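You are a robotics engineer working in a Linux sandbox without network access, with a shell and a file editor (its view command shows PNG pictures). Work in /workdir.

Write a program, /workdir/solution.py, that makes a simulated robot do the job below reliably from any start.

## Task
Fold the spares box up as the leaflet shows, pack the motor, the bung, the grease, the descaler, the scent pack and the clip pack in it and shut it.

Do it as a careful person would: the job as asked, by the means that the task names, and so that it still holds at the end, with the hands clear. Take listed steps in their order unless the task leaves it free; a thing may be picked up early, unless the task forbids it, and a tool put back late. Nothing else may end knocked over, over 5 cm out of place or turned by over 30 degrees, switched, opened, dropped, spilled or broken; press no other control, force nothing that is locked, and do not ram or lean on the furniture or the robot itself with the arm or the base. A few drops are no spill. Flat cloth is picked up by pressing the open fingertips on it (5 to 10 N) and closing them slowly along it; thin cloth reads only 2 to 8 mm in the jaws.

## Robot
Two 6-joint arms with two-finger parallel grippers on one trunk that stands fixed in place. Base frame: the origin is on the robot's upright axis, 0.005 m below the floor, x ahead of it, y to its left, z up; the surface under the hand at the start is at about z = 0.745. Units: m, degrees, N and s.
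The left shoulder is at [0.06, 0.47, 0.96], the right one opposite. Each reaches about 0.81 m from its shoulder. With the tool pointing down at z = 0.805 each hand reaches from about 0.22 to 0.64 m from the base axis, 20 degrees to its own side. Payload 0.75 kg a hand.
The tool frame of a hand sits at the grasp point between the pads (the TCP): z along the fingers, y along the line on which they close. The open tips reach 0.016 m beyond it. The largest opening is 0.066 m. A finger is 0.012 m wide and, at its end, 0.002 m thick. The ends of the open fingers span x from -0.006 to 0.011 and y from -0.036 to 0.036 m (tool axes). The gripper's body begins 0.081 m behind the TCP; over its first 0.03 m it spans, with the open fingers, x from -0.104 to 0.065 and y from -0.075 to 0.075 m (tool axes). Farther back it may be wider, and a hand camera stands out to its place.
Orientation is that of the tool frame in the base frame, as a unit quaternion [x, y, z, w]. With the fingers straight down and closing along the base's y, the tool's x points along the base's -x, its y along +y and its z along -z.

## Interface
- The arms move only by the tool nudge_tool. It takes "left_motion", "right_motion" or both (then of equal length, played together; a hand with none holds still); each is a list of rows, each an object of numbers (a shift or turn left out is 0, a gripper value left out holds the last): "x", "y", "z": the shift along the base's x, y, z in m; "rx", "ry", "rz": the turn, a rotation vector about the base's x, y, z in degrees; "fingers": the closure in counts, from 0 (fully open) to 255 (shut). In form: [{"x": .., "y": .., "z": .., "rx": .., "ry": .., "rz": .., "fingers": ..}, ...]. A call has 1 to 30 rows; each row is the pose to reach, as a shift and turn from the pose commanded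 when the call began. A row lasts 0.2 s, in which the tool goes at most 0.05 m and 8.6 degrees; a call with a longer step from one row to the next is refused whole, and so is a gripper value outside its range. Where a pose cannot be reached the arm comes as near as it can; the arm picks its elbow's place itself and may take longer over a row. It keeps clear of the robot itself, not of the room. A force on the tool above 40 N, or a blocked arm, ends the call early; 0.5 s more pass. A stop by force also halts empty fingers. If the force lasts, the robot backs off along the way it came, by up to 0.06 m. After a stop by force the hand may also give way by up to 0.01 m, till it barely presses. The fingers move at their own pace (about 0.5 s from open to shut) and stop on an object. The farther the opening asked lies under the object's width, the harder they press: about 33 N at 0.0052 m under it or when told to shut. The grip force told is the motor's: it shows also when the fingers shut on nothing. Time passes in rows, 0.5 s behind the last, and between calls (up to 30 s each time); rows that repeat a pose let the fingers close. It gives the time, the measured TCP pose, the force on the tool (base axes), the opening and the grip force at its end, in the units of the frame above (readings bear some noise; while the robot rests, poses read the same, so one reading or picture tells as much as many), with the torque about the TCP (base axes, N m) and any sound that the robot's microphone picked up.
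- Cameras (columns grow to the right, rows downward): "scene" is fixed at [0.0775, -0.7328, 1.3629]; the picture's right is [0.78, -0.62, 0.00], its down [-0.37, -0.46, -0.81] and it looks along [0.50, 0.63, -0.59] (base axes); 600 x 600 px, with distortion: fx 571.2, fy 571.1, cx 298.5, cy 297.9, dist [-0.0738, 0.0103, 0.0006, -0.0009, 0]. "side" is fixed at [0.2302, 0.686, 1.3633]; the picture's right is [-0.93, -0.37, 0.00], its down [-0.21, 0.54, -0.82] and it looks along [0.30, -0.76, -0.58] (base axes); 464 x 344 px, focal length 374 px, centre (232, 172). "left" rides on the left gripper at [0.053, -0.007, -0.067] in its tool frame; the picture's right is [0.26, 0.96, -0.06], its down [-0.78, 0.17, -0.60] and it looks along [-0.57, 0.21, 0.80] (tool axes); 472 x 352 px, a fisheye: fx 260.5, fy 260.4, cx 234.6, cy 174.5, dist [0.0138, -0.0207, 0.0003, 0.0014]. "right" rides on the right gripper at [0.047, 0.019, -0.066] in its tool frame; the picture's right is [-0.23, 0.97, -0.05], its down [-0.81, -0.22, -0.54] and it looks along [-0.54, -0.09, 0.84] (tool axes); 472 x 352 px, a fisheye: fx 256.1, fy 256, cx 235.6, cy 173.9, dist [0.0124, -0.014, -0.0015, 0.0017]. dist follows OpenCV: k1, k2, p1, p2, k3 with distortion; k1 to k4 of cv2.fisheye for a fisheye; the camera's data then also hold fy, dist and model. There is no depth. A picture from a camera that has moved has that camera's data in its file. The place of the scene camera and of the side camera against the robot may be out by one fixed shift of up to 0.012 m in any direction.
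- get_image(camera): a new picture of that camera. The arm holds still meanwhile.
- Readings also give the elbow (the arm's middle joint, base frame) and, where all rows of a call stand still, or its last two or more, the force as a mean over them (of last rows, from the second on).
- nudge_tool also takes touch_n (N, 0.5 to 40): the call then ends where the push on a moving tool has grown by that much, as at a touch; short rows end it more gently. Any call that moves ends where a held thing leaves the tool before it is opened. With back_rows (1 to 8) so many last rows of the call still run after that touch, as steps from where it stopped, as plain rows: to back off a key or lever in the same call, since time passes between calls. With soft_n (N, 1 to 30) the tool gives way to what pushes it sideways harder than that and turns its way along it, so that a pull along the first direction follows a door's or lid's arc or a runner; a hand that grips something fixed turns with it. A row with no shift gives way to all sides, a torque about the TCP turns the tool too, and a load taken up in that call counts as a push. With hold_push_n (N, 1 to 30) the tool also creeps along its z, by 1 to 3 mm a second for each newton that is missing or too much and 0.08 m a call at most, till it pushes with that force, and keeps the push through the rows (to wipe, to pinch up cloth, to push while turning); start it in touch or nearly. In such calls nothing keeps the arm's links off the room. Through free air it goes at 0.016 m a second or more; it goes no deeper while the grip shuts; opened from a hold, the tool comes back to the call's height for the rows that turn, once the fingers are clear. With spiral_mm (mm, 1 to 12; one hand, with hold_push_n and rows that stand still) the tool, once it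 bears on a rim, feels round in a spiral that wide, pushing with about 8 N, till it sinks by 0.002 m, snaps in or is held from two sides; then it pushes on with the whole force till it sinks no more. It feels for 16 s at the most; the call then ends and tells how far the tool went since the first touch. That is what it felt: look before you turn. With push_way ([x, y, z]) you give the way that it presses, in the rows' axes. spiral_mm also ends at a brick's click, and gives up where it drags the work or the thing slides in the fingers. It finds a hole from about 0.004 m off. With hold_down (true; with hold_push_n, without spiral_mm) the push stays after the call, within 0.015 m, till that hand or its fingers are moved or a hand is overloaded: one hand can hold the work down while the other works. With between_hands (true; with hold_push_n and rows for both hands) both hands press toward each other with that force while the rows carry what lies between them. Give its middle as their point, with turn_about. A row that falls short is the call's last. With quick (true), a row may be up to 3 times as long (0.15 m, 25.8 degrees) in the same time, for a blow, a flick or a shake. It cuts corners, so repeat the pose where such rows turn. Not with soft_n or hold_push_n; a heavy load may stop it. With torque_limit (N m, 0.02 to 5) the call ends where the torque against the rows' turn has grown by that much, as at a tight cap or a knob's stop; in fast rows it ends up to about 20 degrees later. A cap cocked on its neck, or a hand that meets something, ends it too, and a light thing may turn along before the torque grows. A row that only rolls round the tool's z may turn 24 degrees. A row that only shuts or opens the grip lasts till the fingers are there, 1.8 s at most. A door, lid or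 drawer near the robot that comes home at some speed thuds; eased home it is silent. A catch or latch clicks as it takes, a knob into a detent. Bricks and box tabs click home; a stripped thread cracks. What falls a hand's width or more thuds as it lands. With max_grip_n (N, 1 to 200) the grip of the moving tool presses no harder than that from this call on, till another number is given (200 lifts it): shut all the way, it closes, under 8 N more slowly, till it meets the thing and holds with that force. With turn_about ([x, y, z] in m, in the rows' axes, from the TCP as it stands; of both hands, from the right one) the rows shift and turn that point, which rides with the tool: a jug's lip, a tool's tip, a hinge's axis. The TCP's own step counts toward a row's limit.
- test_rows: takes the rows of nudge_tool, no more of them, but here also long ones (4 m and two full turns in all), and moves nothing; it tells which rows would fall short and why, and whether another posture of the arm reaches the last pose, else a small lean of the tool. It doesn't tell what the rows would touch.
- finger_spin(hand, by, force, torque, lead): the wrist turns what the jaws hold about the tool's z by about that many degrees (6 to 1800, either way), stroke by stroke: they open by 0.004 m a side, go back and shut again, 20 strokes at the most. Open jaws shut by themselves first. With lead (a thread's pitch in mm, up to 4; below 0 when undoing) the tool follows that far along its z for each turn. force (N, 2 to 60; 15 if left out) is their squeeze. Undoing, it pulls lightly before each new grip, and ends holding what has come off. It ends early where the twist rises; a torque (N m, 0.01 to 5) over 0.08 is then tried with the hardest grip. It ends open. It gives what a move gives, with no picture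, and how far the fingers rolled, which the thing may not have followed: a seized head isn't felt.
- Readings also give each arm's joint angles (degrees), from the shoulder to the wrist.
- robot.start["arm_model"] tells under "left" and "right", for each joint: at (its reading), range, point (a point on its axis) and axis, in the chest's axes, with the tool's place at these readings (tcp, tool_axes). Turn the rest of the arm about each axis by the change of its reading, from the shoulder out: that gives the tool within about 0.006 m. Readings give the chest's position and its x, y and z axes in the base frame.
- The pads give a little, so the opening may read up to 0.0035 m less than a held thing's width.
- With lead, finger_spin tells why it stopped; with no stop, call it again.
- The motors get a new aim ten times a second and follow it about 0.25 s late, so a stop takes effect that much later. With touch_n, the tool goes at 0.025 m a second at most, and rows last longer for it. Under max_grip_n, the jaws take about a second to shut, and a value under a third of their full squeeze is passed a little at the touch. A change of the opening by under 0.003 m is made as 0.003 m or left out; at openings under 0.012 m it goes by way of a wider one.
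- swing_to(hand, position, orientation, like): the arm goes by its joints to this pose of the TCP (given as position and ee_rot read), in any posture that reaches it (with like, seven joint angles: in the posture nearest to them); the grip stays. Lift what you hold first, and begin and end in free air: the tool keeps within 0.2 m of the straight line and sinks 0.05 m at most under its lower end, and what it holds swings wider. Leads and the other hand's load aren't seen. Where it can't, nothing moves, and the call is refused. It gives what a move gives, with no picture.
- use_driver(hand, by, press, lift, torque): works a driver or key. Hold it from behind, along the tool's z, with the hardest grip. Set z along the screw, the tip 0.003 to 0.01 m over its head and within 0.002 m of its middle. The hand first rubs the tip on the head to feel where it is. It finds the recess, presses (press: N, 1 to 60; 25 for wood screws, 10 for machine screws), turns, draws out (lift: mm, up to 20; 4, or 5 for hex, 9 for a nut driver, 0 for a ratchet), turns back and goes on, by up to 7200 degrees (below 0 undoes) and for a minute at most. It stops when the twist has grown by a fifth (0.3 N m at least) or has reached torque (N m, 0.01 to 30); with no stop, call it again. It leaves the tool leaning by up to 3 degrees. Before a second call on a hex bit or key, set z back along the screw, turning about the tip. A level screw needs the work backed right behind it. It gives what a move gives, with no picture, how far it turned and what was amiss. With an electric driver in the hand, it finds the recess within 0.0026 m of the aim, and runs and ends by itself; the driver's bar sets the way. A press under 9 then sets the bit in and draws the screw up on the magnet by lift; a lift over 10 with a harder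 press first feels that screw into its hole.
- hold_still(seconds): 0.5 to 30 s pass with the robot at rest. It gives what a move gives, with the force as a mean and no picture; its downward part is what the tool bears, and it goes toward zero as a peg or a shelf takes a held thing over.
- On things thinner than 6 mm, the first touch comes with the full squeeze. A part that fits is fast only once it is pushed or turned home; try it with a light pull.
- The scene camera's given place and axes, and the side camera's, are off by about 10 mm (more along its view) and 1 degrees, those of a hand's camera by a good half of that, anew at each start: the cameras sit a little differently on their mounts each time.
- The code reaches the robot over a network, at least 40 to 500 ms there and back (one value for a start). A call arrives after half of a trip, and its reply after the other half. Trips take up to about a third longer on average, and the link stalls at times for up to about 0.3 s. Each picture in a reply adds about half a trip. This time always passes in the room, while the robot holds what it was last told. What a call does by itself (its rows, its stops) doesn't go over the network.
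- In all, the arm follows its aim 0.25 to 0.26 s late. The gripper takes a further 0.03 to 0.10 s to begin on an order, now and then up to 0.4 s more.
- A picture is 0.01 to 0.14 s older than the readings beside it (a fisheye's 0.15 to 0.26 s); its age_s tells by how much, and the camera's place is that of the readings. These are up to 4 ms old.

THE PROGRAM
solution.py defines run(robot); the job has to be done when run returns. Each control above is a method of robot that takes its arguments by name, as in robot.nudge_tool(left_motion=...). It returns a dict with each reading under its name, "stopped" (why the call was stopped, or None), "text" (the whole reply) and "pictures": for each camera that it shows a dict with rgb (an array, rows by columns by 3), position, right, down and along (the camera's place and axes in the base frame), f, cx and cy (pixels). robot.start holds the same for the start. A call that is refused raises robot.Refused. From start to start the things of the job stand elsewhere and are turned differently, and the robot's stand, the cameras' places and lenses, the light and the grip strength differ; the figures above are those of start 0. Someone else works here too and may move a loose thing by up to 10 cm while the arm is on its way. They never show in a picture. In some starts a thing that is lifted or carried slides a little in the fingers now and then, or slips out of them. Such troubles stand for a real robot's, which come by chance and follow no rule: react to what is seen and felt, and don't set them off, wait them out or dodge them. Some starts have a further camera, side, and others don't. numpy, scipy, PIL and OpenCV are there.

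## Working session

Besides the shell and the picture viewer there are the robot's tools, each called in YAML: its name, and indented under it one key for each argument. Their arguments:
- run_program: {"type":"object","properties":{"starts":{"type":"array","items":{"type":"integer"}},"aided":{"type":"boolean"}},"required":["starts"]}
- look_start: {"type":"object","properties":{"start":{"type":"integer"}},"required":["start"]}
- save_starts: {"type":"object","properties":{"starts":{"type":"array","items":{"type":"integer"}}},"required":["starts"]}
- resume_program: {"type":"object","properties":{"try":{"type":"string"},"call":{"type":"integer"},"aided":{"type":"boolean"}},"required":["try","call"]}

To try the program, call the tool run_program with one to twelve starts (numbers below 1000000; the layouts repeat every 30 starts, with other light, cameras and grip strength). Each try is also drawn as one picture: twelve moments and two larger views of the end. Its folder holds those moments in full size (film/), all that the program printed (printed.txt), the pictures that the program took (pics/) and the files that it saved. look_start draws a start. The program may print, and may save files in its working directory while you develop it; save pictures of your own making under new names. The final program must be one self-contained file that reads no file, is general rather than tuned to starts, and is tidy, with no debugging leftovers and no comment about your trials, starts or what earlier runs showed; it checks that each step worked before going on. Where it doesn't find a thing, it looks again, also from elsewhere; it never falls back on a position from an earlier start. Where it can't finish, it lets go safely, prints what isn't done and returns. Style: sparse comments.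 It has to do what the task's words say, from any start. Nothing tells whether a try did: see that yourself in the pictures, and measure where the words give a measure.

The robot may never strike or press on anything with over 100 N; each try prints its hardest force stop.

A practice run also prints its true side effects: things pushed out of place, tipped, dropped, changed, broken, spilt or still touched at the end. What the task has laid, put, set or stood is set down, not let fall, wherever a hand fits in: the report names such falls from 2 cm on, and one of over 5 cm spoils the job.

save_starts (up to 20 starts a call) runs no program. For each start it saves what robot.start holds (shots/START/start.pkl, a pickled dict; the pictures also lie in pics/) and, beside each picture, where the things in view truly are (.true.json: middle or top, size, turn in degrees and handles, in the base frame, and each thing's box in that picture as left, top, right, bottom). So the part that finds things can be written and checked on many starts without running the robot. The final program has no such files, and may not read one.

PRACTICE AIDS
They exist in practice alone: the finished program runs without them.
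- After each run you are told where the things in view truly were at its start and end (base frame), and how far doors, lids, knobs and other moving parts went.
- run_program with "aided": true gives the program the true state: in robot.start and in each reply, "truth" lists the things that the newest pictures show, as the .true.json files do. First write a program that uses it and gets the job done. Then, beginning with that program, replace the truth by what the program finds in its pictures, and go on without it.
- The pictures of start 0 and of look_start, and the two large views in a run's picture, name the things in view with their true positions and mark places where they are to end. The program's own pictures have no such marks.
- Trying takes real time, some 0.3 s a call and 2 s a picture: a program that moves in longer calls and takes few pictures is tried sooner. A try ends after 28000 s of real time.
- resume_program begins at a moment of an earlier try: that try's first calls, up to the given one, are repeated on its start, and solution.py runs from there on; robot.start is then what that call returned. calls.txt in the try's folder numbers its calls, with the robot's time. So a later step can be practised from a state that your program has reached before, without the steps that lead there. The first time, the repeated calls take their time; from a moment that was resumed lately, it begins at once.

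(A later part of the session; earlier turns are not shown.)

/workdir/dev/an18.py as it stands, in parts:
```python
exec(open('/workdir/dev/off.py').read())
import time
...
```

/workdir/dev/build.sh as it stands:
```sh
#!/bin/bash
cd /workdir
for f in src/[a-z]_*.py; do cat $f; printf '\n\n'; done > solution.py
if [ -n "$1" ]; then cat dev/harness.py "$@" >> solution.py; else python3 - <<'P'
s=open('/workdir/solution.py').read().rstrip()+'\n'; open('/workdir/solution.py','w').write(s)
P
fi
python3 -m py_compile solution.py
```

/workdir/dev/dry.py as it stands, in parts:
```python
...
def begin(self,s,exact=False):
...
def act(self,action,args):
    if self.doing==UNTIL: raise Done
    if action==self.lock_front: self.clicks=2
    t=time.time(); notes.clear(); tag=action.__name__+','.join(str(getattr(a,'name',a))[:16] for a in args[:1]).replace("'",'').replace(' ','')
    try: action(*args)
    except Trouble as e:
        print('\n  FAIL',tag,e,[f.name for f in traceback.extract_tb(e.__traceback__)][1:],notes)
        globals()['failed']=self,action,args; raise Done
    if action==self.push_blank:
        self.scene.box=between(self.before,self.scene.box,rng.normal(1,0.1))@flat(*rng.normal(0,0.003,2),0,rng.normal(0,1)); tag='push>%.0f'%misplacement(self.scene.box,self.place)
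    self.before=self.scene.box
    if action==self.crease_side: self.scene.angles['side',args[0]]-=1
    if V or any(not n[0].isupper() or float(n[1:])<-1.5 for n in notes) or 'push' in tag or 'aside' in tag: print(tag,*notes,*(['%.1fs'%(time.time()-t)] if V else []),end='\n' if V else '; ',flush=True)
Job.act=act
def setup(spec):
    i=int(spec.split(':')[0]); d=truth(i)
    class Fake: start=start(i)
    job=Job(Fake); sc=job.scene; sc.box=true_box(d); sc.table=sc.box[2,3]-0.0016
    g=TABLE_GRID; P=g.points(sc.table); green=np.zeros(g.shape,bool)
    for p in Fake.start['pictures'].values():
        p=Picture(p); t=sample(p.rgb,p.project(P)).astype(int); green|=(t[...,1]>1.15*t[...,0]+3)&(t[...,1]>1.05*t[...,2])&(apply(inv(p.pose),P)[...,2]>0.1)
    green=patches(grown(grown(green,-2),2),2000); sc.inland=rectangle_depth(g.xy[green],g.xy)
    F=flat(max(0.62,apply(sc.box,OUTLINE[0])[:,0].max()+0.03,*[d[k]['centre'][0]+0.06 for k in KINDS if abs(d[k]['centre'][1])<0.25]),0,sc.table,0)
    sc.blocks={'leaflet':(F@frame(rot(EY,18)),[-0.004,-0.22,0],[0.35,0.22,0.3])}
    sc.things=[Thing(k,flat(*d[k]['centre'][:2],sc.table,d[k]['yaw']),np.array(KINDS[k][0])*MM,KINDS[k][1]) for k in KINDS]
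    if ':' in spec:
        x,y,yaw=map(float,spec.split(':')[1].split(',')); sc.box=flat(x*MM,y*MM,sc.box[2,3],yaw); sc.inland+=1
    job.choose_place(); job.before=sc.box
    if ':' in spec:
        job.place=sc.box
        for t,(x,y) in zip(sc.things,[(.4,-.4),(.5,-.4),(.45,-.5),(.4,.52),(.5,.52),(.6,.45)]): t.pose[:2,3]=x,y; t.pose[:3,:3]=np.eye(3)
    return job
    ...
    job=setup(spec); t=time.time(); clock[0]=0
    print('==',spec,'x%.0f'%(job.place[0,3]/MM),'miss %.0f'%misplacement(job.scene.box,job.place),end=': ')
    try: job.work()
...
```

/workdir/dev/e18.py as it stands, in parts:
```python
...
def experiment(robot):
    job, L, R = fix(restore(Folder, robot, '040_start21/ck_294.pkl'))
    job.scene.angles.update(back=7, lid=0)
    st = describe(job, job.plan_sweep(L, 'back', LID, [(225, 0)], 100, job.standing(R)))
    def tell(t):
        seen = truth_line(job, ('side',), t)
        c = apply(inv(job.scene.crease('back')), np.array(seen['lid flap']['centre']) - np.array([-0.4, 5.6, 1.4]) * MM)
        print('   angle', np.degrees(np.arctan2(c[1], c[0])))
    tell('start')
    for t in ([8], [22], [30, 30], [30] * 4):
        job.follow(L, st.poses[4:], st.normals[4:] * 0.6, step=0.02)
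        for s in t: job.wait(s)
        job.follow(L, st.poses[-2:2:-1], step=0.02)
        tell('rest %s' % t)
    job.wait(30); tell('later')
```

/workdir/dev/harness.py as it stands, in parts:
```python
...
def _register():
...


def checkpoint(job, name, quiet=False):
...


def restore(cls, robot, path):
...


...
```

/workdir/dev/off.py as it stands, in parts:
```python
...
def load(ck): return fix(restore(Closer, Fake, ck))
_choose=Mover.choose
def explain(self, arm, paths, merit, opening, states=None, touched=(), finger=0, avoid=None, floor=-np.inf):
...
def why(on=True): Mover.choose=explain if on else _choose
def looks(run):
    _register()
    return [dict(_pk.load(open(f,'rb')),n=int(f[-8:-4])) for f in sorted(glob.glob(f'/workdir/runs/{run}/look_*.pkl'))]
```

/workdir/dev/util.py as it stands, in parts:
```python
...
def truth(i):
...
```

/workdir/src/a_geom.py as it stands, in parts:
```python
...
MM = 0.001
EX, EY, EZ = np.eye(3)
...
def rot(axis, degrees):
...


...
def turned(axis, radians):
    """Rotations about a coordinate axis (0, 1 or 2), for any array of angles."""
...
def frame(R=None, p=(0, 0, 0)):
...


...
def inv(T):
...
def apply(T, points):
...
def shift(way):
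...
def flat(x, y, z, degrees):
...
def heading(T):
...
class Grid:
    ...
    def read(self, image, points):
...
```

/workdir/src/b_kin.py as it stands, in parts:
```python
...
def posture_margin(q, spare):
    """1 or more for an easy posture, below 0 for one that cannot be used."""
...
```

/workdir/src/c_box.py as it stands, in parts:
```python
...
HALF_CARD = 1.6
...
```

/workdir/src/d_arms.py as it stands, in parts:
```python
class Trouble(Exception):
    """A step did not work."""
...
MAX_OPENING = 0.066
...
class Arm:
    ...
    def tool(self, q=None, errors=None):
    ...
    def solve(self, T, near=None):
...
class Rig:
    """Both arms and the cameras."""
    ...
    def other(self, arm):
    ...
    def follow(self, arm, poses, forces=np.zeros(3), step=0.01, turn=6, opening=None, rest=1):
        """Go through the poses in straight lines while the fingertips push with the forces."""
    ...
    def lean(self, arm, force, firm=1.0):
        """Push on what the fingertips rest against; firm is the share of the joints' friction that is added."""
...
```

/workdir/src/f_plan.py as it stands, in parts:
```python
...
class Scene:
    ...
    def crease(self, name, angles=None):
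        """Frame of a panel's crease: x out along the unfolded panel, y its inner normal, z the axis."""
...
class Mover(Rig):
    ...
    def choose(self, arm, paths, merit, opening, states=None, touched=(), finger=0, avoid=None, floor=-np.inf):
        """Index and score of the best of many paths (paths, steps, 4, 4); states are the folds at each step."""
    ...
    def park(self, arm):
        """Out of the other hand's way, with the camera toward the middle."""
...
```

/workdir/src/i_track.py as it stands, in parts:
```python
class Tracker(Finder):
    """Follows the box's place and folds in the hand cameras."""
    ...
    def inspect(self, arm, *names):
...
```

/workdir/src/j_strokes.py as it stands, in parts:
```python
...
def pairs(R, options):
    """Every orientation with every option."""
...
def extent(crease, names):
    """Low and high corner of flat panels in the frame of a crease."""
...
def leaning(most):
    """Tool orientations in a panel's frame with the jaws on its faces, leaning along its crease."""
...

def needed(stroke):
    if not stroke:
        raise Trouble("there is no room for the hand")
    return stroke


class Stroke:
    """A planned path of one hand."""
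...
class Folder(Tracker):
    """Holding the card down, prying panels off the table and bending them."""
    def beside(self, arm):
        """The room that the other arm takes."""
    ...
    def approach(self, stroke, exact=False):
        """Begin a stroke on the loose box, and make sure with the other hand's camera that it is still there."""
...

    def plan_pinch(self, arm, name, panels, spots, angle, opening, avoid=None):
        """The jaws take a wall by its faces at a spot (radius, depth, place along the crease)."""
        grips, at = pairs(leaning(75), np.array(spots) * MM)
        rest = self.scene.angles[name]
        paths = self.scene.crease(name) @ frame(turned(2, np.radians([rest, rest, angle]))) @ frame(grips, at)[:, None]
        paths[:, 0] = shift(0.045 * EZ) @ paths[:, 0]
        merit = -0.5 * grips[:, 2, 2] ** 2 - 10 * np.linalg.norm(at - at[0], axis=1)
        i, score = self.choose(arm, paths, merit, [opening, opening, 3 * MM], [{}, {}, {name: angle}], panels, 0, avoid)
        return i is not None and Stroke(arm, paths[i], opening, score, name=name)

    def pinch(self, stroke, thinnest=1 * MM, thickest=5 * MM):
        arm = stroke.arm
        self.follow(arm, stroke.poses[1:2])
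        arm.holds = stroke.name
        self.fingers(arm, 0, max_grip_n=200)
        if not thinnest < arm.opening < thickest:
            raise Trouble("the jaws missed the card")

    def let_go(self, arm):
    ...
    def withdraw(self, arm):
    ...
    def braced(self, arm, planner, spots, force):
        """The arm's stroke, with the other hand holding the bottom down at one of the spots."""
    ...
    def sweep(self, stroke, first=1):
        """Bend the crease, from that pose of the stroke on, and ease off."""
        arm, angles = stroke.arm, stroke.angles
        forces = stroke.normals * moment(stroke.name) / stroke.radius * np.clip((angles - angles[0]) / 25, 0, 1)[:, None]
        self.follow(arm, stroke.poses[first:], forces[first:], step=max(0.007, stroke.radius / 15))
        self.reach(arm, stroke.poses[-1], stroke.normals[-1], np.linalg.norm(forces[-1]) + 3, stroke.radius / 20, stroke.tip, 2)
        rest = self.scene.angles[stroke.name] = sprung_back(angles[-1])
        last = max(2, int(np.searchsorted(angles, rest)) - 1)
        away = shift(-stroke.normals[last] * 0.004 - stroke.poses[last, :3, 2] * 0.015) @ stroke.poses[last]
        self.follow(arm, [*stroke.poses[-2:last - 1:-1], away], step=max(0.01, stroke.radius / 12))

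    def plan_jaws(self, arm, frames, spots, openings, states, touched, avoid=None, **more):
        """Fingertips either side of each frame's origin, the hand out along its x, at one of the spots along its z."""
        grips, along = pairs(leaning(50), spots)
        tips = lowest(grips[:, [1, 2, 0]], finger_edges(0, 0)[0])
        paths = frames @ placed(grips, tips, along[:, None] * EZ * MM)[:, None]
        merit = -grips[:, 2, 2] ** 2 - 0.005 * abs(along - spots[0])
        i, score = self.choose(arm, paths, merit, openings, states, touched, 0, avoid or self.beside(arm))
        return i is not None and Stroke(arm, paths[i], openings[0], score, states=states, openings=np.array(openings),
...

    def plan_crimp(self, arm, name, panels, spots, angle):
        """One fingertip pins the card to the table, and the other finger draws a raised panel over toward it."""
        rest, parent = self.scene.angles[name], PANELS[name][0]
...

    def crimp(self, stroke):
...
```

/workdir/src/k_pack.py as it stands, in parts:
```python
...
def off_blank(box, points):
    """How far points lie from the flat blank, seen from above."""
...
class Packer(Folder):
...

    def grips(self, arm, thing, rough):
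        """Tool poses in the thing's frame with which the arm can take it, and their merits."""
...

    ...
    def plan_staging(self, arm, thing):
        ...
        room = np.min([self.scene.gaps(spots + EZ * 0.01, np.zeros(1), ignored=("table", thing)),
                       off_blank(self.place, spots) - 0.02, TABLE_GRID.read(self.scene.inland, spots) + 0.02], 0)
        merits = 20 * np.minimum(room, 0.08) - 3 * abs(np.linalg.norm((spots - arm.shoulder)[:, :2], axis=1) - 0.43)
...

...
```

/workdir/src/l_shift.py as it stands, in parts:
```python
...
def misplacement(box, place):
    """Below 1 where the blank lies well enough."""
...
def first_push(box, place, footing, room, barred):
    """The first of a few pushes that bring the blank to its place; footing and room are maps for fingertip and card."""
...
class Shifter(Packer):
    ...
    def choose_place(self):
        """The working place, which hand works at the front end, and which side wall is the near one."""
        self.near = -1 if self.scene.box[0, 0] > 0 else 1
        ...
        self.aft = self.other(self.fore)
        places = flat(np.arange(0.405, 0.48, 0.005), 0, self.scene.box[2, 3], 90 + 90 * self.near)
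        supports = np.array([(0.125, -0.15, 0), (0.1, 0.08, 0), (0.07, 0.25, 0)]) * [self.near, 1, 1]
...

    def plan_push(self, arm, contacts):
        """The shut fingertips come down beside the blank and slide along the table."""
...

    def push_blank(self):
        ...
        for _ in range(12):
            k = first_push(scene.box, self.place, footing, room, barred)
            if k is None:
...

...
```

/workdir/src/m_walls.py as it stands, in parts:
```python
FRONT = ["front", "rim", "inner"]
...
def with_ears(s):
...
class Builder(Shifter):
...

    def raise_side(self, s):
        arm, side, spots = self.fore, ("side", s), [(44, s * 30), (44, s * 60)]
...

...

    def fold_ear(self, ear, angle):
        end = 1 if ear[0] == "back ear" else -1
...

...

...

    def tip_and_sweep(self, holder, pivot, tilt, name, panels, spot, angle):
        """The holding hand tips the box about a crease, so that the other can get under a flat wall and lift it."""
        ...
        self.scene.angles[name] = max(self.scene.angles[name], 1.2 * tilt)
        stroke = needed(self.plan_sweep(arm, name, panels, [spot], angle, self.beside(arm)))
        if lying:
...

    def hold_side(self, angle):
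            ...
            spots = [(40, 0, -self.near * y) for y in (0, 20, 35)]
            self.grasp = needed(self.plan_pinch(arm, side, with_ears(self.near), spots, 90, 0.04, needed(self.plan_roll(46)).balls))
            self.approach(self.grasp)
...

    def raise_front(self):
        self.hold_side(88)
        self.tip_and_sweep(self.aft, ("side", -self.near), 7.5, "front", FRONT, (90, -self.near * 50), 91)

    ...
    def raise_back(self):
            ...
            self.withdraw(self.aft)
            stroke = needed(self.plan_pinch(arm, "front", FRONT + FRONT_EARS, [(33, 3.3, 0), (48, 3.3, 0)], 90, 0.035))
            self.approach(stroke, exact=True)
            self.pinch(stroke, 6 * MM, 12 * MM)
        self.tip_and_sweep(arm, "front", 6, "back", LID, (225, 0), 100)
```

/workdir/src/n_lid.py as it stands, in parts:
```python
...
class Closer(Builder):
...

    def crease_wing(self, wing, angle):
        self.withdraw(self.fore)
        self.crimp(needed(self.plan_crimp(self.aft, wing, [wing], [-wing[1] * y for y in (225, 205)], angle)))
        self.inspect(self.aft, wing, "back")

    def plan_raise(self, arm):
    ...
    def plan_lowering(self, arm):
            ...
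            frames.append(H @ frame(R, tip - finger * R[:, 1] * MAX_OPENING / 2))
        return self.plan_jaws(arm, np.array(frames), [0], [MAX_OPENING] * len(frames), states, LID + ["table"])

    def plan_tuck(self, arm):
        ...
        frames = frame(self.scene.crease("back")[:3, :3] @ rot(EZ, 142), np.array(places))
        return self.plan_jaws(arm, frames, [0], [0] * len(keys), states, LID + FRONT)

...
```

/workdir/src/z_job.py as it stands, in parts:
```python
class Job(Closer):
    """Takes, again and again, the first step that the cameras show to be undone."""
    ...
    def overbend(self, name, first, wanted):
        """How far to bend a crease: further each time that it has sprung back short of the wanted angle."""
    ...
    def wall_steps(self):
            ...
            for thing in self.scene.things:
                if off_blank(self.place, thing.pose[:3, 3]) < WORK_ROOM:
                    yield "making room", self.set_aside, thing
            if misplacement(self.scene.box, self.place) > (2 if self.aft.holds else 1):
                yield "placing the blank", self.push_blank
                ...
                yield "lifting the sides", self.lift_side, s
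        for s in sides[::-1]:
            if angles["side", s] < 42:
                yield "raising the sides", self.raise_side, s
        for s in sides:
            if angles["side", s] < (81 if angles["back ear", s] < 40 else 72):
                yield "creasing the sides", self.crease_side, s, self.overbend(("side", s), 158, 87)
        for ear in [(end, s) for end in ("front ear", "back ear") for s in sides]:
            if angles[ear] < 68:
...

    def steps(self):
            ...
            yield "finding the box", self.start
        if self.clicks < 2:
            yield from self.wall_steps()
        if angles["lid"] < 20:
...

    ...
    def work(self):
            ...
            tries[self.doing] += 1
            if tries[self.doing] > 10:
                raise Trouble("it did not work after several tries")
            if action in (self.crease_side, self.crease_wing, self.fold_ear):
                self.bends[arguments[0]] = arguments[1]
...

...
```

```bash
cd /workdir && python3 dev/dry.py 21:380,0,0 21:420,0,0 21:440,0,0 21:460,0,0 21:410,25,0 21:410,-25,0 21:410,0,6 21:410,0,-6 21:405,0,180 | cut -c1-420
```

```text
== 21:380,0,0 x380 miss 0: 
  FAIL raise_side-1 there is no room for the hand ['raise_side', 'braced', 'needed'] []
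| 1 s cpu, 110 s sim
== 21:420,0,0 x420 miss 0: raise_side1 R-2.9; packscentpack L-3.2; crease_wing(wing,1) L-1.6; | 9 s cpu, 960 s sim
== 21:440,0,0 x440 miss 0: 
  FAIL raise_side1 there is no room for the hand ['raise_side', 'braced', 'needed'] []
| 2 s cpu, 132 s sim
== 21:460,0,0 x460 miss 0: 
  FAIL raise_side1 there is no room for the hand ['raise_side', 'braced', 'needed'] []
| 2 s cpu, 128 s sim
== 21:410,25,0 x410 miss 0: raise_side1 R-3.0; crease_side1 R-1.6; packscentpack L-2.2; | 9 s cpu, 953 s sim
== 21:410,-25,0 x410 miss 0: raise_side1 R-1.7; packdescaler L-1.6; packscentpack L-4.1; crease_wing(wing,1) L-2.7; | 9 s cpu, 972 s sim
== 21:410,0,6 x410 miss 0: raise_side1 R-4.7; crease_side1 R-1.6; packscentpack L-2.5; | 9 s cpu, 955 s sim
== 21:410,0,-6 x410 miss 0: packscentpack L-3.3; turn_panel(wing,1) L-1.8; | 10 s cpu, 975 s sim
== 21:405,0,180 x405 miss 0: set_asidemotor R-0.0; set_asidebung R-0.0; raise_side1 L-1.6; raise_side-1 L-2.0; packscentpack L-3.1; | 10 s cpu, 1023 s sim
```

```bash
cd /workdir && (UNTIL="lifting the sides" python3 dev/dry.py $(seq 0 14) > tmp/o1.txt 2>&1 & UNTIL="lifting the sides" python3 dev/dry.py $(seq 15 29) > tmp/o2.txt 2>&1; wait); cat tmp/o1.txt tmp/o2.txt | sed 's/set_aside/A:/g; s/ [LR]-0\.[0-9]//g; s/push//g' | cut -c1-260
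```

```text
== 0 x405 miss 5: A:descaler; A:scentpack; >3; >0; | 3 s cpu, 95 s sim
== 1 x405 miss 9: A:motor; A:bung; A:grease; >9; >7; >2; >0; | 4 s cpu, 168 s sim
== 2 x405 miss 6: A:clippack; >3 R-2.0; >3; >0; | 3 s cpu, 84 s sim
== 3 x405 miss 3: A:motor; >0 R-1.5; | 2 s cpu, 61 s sim
== 4 x450 miss 3: A:grease; A:scentpack L-2.1; >1 R-1.9; | 2 s cpu, 90 s sim
== 5 x405 miss 6: A:scentpack; >5; >5; >0; | 2 s cpu, 80 s sim
== 6 x405 miss 5: A:motor; A:bung; >4; >4; >1 L-1.9; | 2 s cpu, 131 s sim
== 7 x425 miss 7: A:motor; A:scentpack; >6 R-1.0; >6 L-1.5; >1; | 2 s cpu, 120 s sim
== 8 x405 miss 5: A:clippack; >2 L-1.2; >0 L-1.3; | 1 s cpu, 66 s sim
== 9 x405 miss 7: A:motor; A:grease; >4; >1; >1; | 2 s cpu, 119 s sim
== 10 x405 miss 3: A:motor; >1 L-1.3; >0; | 1 s cpu, 63 s sim
== 11 x405 miss 8: A:clippack; >6; >1; | 1 s cpu, 66 s sim
== 12 x405 miss 11: A:grease; A:descaler; A:clippack; >7; >5; >2; >1; | 3 s cpu, 165 s sim
== 13 x405 miss 5: A:motor; >4; >1 L-1.4; | 1 s cpu, 65 s sim
Traceback (most recent call last):
  File "/workdir/dev/dry.py", line 63, in <module>
    job=setup(spec); t=time.time(); clock[0]=0
  File "/workdir/dev/dry.py", line 49, in setup
    green=patches(grown(grown(green,-2),2),2000); sc.inland=rectangle_depth(g.xy[green],g.xy)
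                                                            ~~~~~~~~~~~~~~~^^^^^^^^^^^^^^^^^^
  File "/workdir/src/g_survey.py", line 41, in rectangle_depth
    strips = ((cells[:, 1 - k] - cells[:, 1 - k].min()) / 0.02).astype(int)
                                 ~~~~~~~~~~~~~~~~~~~^^
ValueError: zero-size array to reduction operation minimum which has no identity
== 15 x405 miss 6: A:descaler; >4; >0; | 2 s cpu, 70 s sim
== 16 x405 miss 6: A:bung; A:grease; A:descaler; A:clippack; >5; >1; >0; | 4 s cpu, 179 s sim
== 17 x405 miss 10: A:bung; A:scentpack; >4 L-1.1; >1; | 2 s cpu, 93 s sim
== 18 x405 miss 5: A:grease; A:scentpack; A:clippack; >5; >1; | 3 s cpu, 132 s sim
Traceback (most recent call last):
  File "/workdir/dev/dry.py", line 63, in <module>
    job=setup(spec); t=time.time(); clock[0]=0
  File "/workdir/dev/dry.py", line 49, in setup
    green=patches(grown(grown(green,-2),2),2000); sc.inland=rectangle_depth(g.xy[green],g.xy)
                                                            ~~~~~~~~~~~~~~~^^^^^^^^^^^^^^^^^^
  File "/workdir/src/g_survey.py", line 41, in rectangle_depth
    strips = ((cells[:, 1 - k] - cells[:, 1 - k].min()) / 0.02).astype(int)
                                 ~~~~~~~~~~~~~~~~~~~^^
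ValueError: zero-size array to reduction operation minimum which has no identity
```

```bash
cd /workdir && cat > dev/ed.py <<'P'
def sub(path, a, b, n=1):
    path='/workdir/'+path; s=open(path).read(); assert a in s, (path, a); open(path,'w').write(s.replace(a,b) if n==0 else s.replace(a,b,n))
def cut(path, a, b, new=''):
    path='/workdir/'+path; s=open(path).read(); i=s.index(a); j=s.index(b,i+1) if b else len(s); open(path,'w').write(s[:i]+new+s[j:]); return s[i:j]
P
python3 - <<'P'
exec(open('/workdir/dev/ed.py').read())
cut('src/m_walls.py','    def raise_side(','    def fold_ear(','''    def plan_draw(self, arm, s, angle, avoid):
        """An upright finger draws a side wall up by its edge, and then presses it over with its tip."""
        side, radius = ("side", s), 38 * MM
        rest, H = self.scene.angles[side], self.scene.crease(side)
        angles = np.r_[rest, rest, np.linspace(rest, angle, 9)]
        frames = []
        for k, bend in enumerate(angles):
            R = rot(EZ, 90 + 0.2 * max(0, bend - 90))
            tip = rot(EZ, bend) @ [51.4 * MM if bend < 90 else radius, -2 * MM, 0] - EY * 13.4 * MM * (bend < 90)
            tip = np.maximum(tip, [-1, 5 * MM, 0]) + [9 * MM * (k < 2), 25 * MM * (k < 1), 0]
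            frames.append(H @ frame(R, tip + R[:, 1] * MAX_OPENING / 2))
        stroke = self.plan_jaws(arm, np.array(frames), [s * 40, s * 55], [MAX_OPENING] * len(angles), [{side: a} for a in angles],
                                ["table", "bottom", *with_ears(s)], avoid, name=side, angles=angles, radius=radius,
                                normals=(H[:3, :3] @ turned(2, np.radians(np.maximum(angles, 65))))[..., 1])
        if stroke:
            stroke.tip[1] = np.sign(stroke.poses[0, :3, 1] @ H[:3, 0]) * MAX_OPENING / 2
        return stroke

    def fold_side(self, side, angle):
        arm = self.fore
        stroke = self.braced(arm, lambda avoid: self.plan_draw(arm, side[1], angle, avoid), [(0, 25), (0, 45), (0, 68)], 22)
        self.begin(stroke, exact=True)
        self.sweep(stroke)
        self.inspect(arm, side)

''')
cut('src/z_job.py','''        for s in sides[::-1]:''','''        for ear in [(end''','''        for s in sides[::-1]:
            if angles["side", s] < (81 if angles["front ear", s] < 40 else 72):
                yield "folding the sides up", self.fold_side, ("side", s), self.overbend(("side", s), 155, 87)
''')
sub('src/z_job.py','self.crease_side, self.crease_wing','self.fold_side, self.crease_wing')
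sub('src/j_strokes.py','touched, avoid=None, **more):','touched, avoid, **more):')
sub('src/j_strokes.py','touched, 0, avoid or self.beside(arm))','touched, 0, avoid)')
cut('src/j_strokes.py','\n    def plan_crimp(',None)
sub('src/n_lid.py','''    def crease_wing(self, wing, angle):
        self.withdraw(self.fore)
        self.crimp(needed(self.plan_crimp(self.aft, wing, [wing], [-wing[1] * y for y in (225, 205)], angle)))
        self.inspect(self.aft, wing, "back")
''','''    def plan_crimp(self, arm, wing, angle):
        """One fingertip pins the lid to the table, and the other finger draws the wing over toward it."""
        rest, length = self.scene.angles[wing], extent(wing, [wing])[1][0]
        foot = max(7 * MM - length, length * np.cos(np.radians(rest)) + 8 * MM - MAX_OPENING)
        keys = [(1, rest, 90, 0.055), (1, rest, 90, 0), (0.5, rest, 90, 0), (0, rest, 90, 0),
                (0, max(rest, 80), 102, 0), (0, 100, 116, 0), (0, 122, 125, 0), (0, angle, 125, 0)]
        frames, openings, states = [], [], []
        for raised, bend, hand, height in keys:
            across, pin = -rot(EZ, hand)[:, 1], np.array([foot, height + 2.5 * MM, 0])
            way = -rot(EZ, max(hand, bend))[:, 1]
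            span = (rot(EZ, bend) @ [length, -HALF_CARD * MM, 0] - pin) @ way / (across @ way)
            openings.append(MAX_OPENING if hand == 90 else min(span, MAX_OPENING))
            states.append({wing: bend, **{name: raised * self.scene.angles[name] for name in ("back", "lid")}})
            frames.append(self.scene.crease(wing, states[-1]) @ frame(rot(EZ, hand), pin + across * openings[-1] / 2))
        return self.plan_jaws(arm, np.array(frames), [-wing[1] * 225, -wing[1] * 205], openings, states,
                              ("table", "lid", wing), self.beside(arm))

    def crease_wing(self, wing, angle):
        self.withdraw(self.fore)
        stroke = needed(self.plan_crimp(self.aft, wing, angle))
        arm, poses, openings = stroke.arm, stroke.poses, stroke.openings
        self.approach(stroke)
        self.follow(arm, poses[1:4], np.outer([0, -0.5, -2], EZ), rest=0)
        self.lean(arm, -16 * EZ, 0.5)
        self.follow(arm, poses[4:7], -16 * EZ, step=0.004, turn=3, opening=openings[4:7], rest=0)
        self.follow(arm, poses[7:], -16 * EZ, step=0.002, opening=openings[7:], rest=15)
        self.scene.angles.update({**stroke.states[-1], wing: 92})
        self.follow(arm, [*poses[6:2:-1], shift(0.06 * EZ) @ poses[3]], np.outer([-12, -10, -6, 0, 0], EZ),
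                    opening=[*openings[6:2:-1], MAX_OPENING])
        self.inspect(arm, wing, "back")
''')
sub('src/n_lid.py','LID + ["table"])','LID + ["table"], self.beside(arm))')
sub('src/n_lid.py','LID + FRONT)','LID + FRONT, self.beside(arm))')
sub('src/j_strokes.py','stroke.poses[last, :3, 2] * 0.015','stroke.poses[last, :3, 2] * 0.02')
sub('dev/dry.py',"    if action==self.crease_side: self.scene.angles['side',args[0]]-=1\n",'')
sub('dev/dry.py',"(t[...,1]>1.15*t[...,0]+3)&(t[...,1]>1.05*t[...,2])","(t[...,1]*2>1.1*(t[...,0]+t[...,2])+3)&(t[...,1]>1.03*t[...,0])")
P
V=1 UNTIL="folding the ears in" python3 dev/dry.py 21:380,0,0 21:400,0,0 21:430,0,0 21:460,0,0 21:410,25,0 21:410,-25,0 21:410,0,6 21:410,0,-6 | grep -v "^lift_side-1\|^|" | tr '\n' ' ' | sed 's/==/\n/g; s/ 0\.[0-9]s//g' | cut -c1-420
```

```text
 21:380,0,0 x380 miss 0: lift_side1 L-0.8 (-37,50,-45) R-0.0 (28,20,30) lift_side1 R-0.7 (90,60,-90) fold_side(side,-1) R-0.8 (142,16,53) fold_side(side,1) R-0.3 (58,24,146) 
 21:400,0,0 x400 miss 0: lift_side1 L-0.8 (-74,50,45) R-0.0 (28,20,30) lift_side1 R-0.8 (79,60,-90) fold_side(side,-1) R-0.1 (142,16,-127) fold_side(side,1) R-0.6 (69,32,155) 
 21:430,0,0 x430 miss 0: lift_side1 L-0.8 (-99,50,30) R-0.0 (28,20,-150) lift_side1 R-1.0 (79,60,-90) fold_side(side,-1) R-0.1 (130,20,-138) fold_side(side,1) R-1.4 (72,37,158) 
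 21:460,0,0 x460 miss 0: lift_side1 L-0.8 (-87,50,-30) R-0.1 (19,30,-150) lift_side1 R-1.4 (56,60,-90) fold_side(side,-1) R-0.3 (122,24,-146)    FAIL fold_side(side,1) there is no room for the hand ['fold_side', 'braced', 'needed'] [] 
 21:410,25,0 x410 miss 0: lift_side1 L-0.8 (-112,50,30) R-0.0 (28,20,-150) lift_side1 R-1.0 (79,60,-90) fold_side(side,-1) R-0.1 (130,20,-138) fold_side(side,1) R-1.2 (72,37,158) 
 21:410,-25,0 x410 miss 0: lift_side1 L-0.8 (-99,50,30) R-0.0 (28,20,30) lift_side1 R-0.7 (79,60,-90) fold_side(side,-1) R-0.0 (142,16,-127) fold_side(side,1) R-0.5 (64,28,151) 
 21:410,0,6 x410 miss 0: lift_side1 L-0.8 (-80,50,45) R-0.0 (22,20,-150) lift_side1 R-1.1 (73,60,-90) fold_side(side,-1) R-0.1 (130,20,-138) fold_side(side,1) R-1.6 (72,37,158) 
 21:410,0,-6 x410 miss 0: lift_side1 L-0.8 (6,50,-15) R-0.0 (57,10,-120) lift_side1 R-0.7 (85,60,-90) fold_side(side,-1) L-0.8 (-93,50,-45) R-0.0 (142,16,-127) fold_side(side,1) R-0.4 (64,28,151) 
```

```bash
cd /workdir && python3 - <<'P'
exec(open('/workdir/dev/ed.py').read())
cut('src/j_strokes.py','    def plan_pinch(','    def pinch(','''    def plan_pinch(self, arm, name, panels, spots, opening, avoid=None, motion=np.eye(4)):
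        """The jaws take a wall by its faces at a spot (radius, depth, place along the crease) and set it upright."""
        grips, at = pairs(leaning(75), np.array(spots) * MM)
        rest = self.scene.angles[name]
        paths = self.scene.crease(name) @ frame(turned(2, np.radians([rest, rest, 90]))) @ frame(grips, at)[:, None]
        paths[:, 0] = shift(0.045 * EZ) @ paths[:, 0]
        merit = (np.minimum(0, 10 * posture_margin(*arm.solve(motion @ paths[:, 1])) - 5)
                 - 0.5 * grips[:, 2, 2] ** 2 - 10 * np.linalg.norm(at - at[0], axis=1))
        i, score = self.choose(arm, paths, merit, [opening, opening, 3 * MM], [{}, {}, {name: 90}], panels, 0, avoid)
        return i is not None and Stroke(arm, paths[i], opening, score, name=name)

''')
sub('src/m_walls.py','spots, 90, 0.04,','spots, 0.04,')
sub('src/m_walls.py','(48, 3.3, 0)], 90, 0.035','(48, 3.3, 0)], 0.035')
sub('src/j_strokes.py','''def needed(stroke):
    if not stroke:
        raise Trouble("there is no room for the hand")
    return stroke
''','''def needed(*strokes):
    """The best of the strokes that could be planned."""
    if not any(strokes):
        raise Trouble("there is no room for the hand")
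    return max(filter(None, strokes), key=lambda stroke: stroke.score)
''')
sub('src/m_walls.py','''    def fold_ear(''','''    def drag_box(self):
        """Take the box by its near side wall and draw it to the working place."""
        side, motion = ("side", self.near), self.place @ inv(self.scene.box)
        for arm in self.arms.values():
            self.let_go(arm)
        stroke = needed(*(self.plan_pinch(arm, side, with_ears(self.near), [(40, 0, -self.near * y) for y in (30, 0, -30)], 0.04,
                                          motion=motion) for arm in self.arms.values()))
        self.park(self.other(stroke.arm))
        self.approach(stroke)
        self.pinch(stroke)
        self.follow(stroke.arm, [motion @ stroke.poses[1]], step=0.006, turn=2, rest=3)
        self.scene.box = stroke.arm.tool() @ inv(stroke.poses[1]) @ self.scene.box
        self.scene.box = flat(*self.scene.box[:2, 3], self.place[2, 3], heading(self.scene.box))
        self.let_go(stroke.arm)
        self.inspect(stroke.arm)

    def fold_ear(''')
cut('src/l_shift.py','        places = flat(np.arange(0.405','    def plan_push(','''        places = flat(np.arange(0.4, 0.48, 0.005), 0, self.scene.box[2, 3], 90 + 90 * self.near)
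        supports = np.array([(0.08, -0.13, 0), (0.08, 0.08, 0), (0.06, 0.25, 0), (0.125, -0.15, 0)]) * [self.near, 1, 1]
        depths = np.minimum(TABLE_GRID.read(self.scene.inland, apply(places, supports)), 0.015)
        self.place, self.first_place = places[depths[:, :3].min(1).argmax()], places[depths.min(1).argmax()]

''')
sub('src/l_shift.py','''"""The working place, which hand works at the front end, and which side wall is the near one."""''','''"""The hands' roles, the working place, and a first place with table under the near ear's end."""''')
sub('src/l_shift.py','first_push(scene.box, self.place,','first_push(scene.box, self.first_place,')
sub('src/k_pack.py','off_blank(self.place, spots) - 0.02','self.off_work(spots) - 0.02')
sub('src/k_pack.py','''    def grips(''','''    def off_work(self, points):
        return np.minimum(off_blank(self.place, points), off_blank(self.first_place, points))

    def grips(''')
sub('src/z_job.py','off_blank(self.place, thing.pose[:3, 3])','self.off_work(thing.pose[:3, 3])')
sub('src/z_job.py','misplacement(self.scene.box, self.place) >','misplacement(self.scene.box, self.first_place) >')
sub('src/z_job.py','''        if self.clicks < 2:
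''','''        if angles["side", self.near] > 70 and angles["lid"] < 20 and misplacement(scene.box, self.place) > 1.6:
            yield "drawing the box into place", self.drag_box
        if self.clicks < 2:
''')
sub('dev/dry.py',"        job.place=sc.box\n","        job.place=job.first_place=sc.box\n")
sub('dev/dry.py',"'x%.0f'%(job.place[0,3]/MM)","'x%.0f/%.0f'%(job.first_place[0,3]/MM,job.place[0,3]/MM)")
sub('dev/dry.py'," or 'push' in tag or 'aside' in tag"," or 'drag' in tag")
P
(python3 dev/dry.py $(seq 0 14) > tmp/o1.txt 2>&1 & python3 dev/dry.py $(seq 15 29) > tmp/o2.txt 2>&1; wait); cat tmp/o1.txt tmp/o2.txt | sed 's/set_aside/A:/g; s/ [LR]-0\.[0-9]//g; s/push//g; s/ s cpu.*//' | cut -c1-260
```

```text
== 0 x400/400 miss 6: packmotor L-1.8; packdescaler L-2.3; | 10
== 1 x400/400 miss 9: packscentpack R-2.7; | 12
== 2 x405/400 miss 6: >4 R-2.0; packdescaler R-1.8; 
  FAIL packgrease there is no room for the hand ['pack', 'needed'] []
| 8
== 3 x400/400 miss 3: packclippack L-3.4; packdescaler R-1.8; | 9
== 4 x400/400 miss 6: >5 L-1.6; >1 L-2.3; packdescaler R-1.6; packscentpack L-4.0; | 10
== 5 x400/400 miss 6: packdescaler R-1.7; packscentpack L-1.6; | 12
== 6 x400/400 miss 5: packdescaler L-2.4; packscentpack R-3.1; | 11
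== 7 x400/400 miss 7: packdescaler R-2.2; packgrease L-2.0; | 11
== 8 x400/400 miss 5: >0 L-2.0; raise_front R-2.2; packdescaler L-1.6; packscentpack R-1.6; | 10
== 9 x400/400 miss 7: packdescaler L-2.4; packscentpack R-3.2; | 11
== 10 x400/400 miss 3: packdescaler R-1.6; | 10
== 11 x400/400 miss 8: packscentpack R-1.7; | 10
== 12 x400/400 miss 11: | 10
== 13 x400/400 miss 6: packscentpack R-1.7; | 9
== 14 x400/400 miss 1: 
  FAIL raise_front there is no room for the hand ['raise_front', 'tip_and_sweep', 'needed'] ['L-0.4']
| 4
== 15 x400/400 miss 6: packdescaler L-2.3; | 10
== 16 x400/400 miss 5: packdescaler R-1.7; | 12
== 17 x400/400 miss 10: >5 L-1.6; packdescaler R-1.8; | 11
== 18 x400/400 miss 5: packdescaler R-2.5; packscentpack L-2.2; | 9
== 19 x400/400 miss 4: packclippack L-2.5; packdescaler L-1.6; packscentpack R-1.7; | 10
== 20 x400/400 miss 4: packdescaler L-1.8; | 9
== 21 x415/400 miss 1: packdescaler L-1.7; packscentpack R-2.6; packscentpack R-3.7; | 9
== 22 x400/400 miss 6: >1 L-1.7; packdescaler R-1.6; | 10
== 23 x400/400 miss 6: packdescaler R-1.9; | 10
== 24 x400/400 miss 6: packdescaler R-2.8; packscentpack L-2.6; | 11
== 25 x400/400 miss 13: packdescaler R-1.8; packscentpack L-2.6; | 11
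== 26 x400/400 miss 6: >3 L-2.0; packdescaler L-1.7; packscentpack R-2.6; | 9
== 27 x400/400 miss 5: packdescaler R-3.3; packscentpack R-1.8; | 10
== 28 x400/400 miss 7: >5 R-2.1; packdescaler R-1.8; packscentpack L-2.6; | 9
== 29 x400/400 miss 3: packdescaler R-1.8; packscentpack R-1.6; | 9
```

```bash
cd /workdir && python3 - <<'P'
exec(open('/workdir/dev/ed.py').read())
sub('src/m_walls.py','name, panels, spot, angle):','name, panels, spots, angle):')
sub('src/m_walls.py','panels, [spot], angle','panels, spots, angle')
sub('src/m_walls.py','FRONT, (90, -self.near * 50), 91','FRONT, [(90, -self.near * x) for x in (50, 15, -20)], 91')
sub('src/m_walls.py','LID, (225, 0), 100','LID, [(225, 0)], 100')
s=open('/workdir/dev/off.py').read()
open('/workdir/dev/why.py','w').write(s[s.index('_choose=Mover'):s.index('def looks')])
P
cat > dev/fail.py <<'P'
import sys
__name__='x'; exec(open('/workdir/dev/dry.py').read()); exec(open('/workdir/dev/why.py').read())
job=setup(sys.argv[1])
try: job.work()
except Done:
    print([(t.name,t.cell,t.staged,t.pose[:2,3]*1000) for t in job.scene.things],job.scene.box[:2,3]*1000,heading(job.scene.box))
    why()
    try: failed[1](*failed[2])
    except Trouble: pass
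P
python3 dev/dry.py 14; python3 dev/fail.py 2 2>&1 | cut -c1-600
```

```text
== 14 x400/400 miss 1: packscentpack R-1.6; turn_panel(wing,1) L-1.6; | 8 s cpu, 941 s sim
push>3 R-2.0; packdescaler R-2.0; packgrease L-3.3; 
```

```bash
cd /workdir && cat > dev/trace.py <<'P'
NAMES = {'front wall': 'front', 'wall top': 'rim', 'inner wall': 'inner', 'back wall': 'back', 'lid': 'lid', 'lid flap': 'flap'}
for _w, _s in (('left', -1), ('right', 1)):
    NAMES.update({_w + ' side': ('side', _s), _w + ' front ear': ('front ear', _s), _w + ' back ear': ('back ear', _s), _w + ' lid wing': ('wing', _s)})
def brief(n): return n if isinstance(n, str) else {'side': 'S', 'front ear': 'FE', 'back ear': 'BE', 'wing': 'W'}[n[0]] + '+-'[n[1] < 0]
NOTES = []; SHOWN = {}; STOP = []
_look = Rig.look
def _recorded_look(job, arm):
    p = _look(job, arm)
    n = job.robot.base + job.robot.n
    _register()
    _pk.dump(dict(picture=p, truth=job.robot.fresh, all=dict(job.robot.truth), scene=job.scene, arms=job.arms, G=getattr(job, 'G', None),
                  stack=[f.name for f in _tb.extract_stack()][-6:-1], names=getattr(job, 'inspecting', None)), open('look_%04d.pkl' % n, 'wb'))
    return p
Rig.look = _recorded_look
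_inspect = Tracker.inspect
def _traced_inspect(job, arm, *names):
    job.inspecting = names; return _inspect(job, arm, *names)
Tracker.inspect = _traced_inspect
_begin = Folder.begin
def _traced_begin(job, s, exact=False):
    NOTES.append('%s%.1f' % (s.arm.hand[0].upper(), s.score)); _begin(job, s, exact)
Folder.begin = _traced_begin
def true_pose(job):
    b = job.robot.truth['spares box']; return flat(*b['centre'], b['yaw'])
class Halt(Exception): pass
def _traced_act(job, action, args):
    n = job.robot.base + job.robot.n
    checkpoint(job, n, True)
    if action.__name__ in STOP or _time.time() > DEADLINE[0]: print('halt at', n); raise Halt
    NOTES.clear()
    tag = '#%d %s %s' % (n, action.__name__, ' '.join('%.0f' % a if isinstance(a, (int, float)) else brief(getattr(a, 'name', a)) for a in args))
    try:
        action(*args)
    finally:
        tr = job.robot.truth; out = []
        if tr and not hasattr(job, 'G') and job.place is not None: job.G = job.scene.box @ inv(true_pose(job))
        for k, name in NAMES.items():
            a, t = job.scene.angles[name], tr[k]['now'] if k in tr else job.scene.angles[name]
            if max(abs(a - SHOWN.get(name, (0, 0))[0]), abs(t - SHOWN.get(name, (0, 0))[1])) > 2.5:
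                SHOWN[name] = a, t; out.append('%s=%.0f' % (brief(name), a) + ('(%.0f)' % t if abs(a - t) > 1.5 else ''))
        if job.scene.box is not None:
            B = job.scene.box; out.insert(0, '[%.0f %.0f %.0f]' % (*B[:2, 3] / MM, heading(B)))
            if hasattr(job, 'G') and 'spares box' in tr:
                D = inv(job.G @ true_pose(job)) @ B
                if np.linalg.norm(D[:2, 3]) > 2 * MM or abs(heading(D)) > 1.3: out.insert(1, 'ERR[%.0f %.0f %.0f]' % (*D[:2, 3] / MM, heading(D)))
        print(tag, *NOTES, *out)
Job.act = _traced_act
DEADLINE = [1e18]
def go(robot, ck=None, stop=(), minutes=45):
    STOP[:] = stop; DEADLINE[0] = _time.time() + minutes * 60
    job = restore(Job, robot, ck) if ck else Job(robot)
    try: job.work()
    except Halt: pass
    finally: print('end call', robot.base + robot.n, 'sim', job.reply['time_s'])
    return job
P
cat > dev/aid.py <<'P'
def _true_track(job, pictures, names):
    fresh = job.robot.fresh
    if 'spares box' in fresh:
        B = job.G @ true_pose(job); job.scene.box = flat(*B[:2, 3], job.scene.box[2, 3], heading(B))
    for k, name in NAMES.items():
        if k in fresh: job.scene.angles[name] = fresh[k]['now']
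Tracker.track = _true_track
P
cat > dev/x.py <<'P'
def experiment(robot): go(robot, stop=['pack'], minutes=18)
P
sed -i 's/if tries\[self.doing\] > 10:/if tries[self.doing] > 8:/' src/z_job.py
dev/build.sh dev/trace.py dev/aid.py dev/x.py
```

```text
(no output)
```

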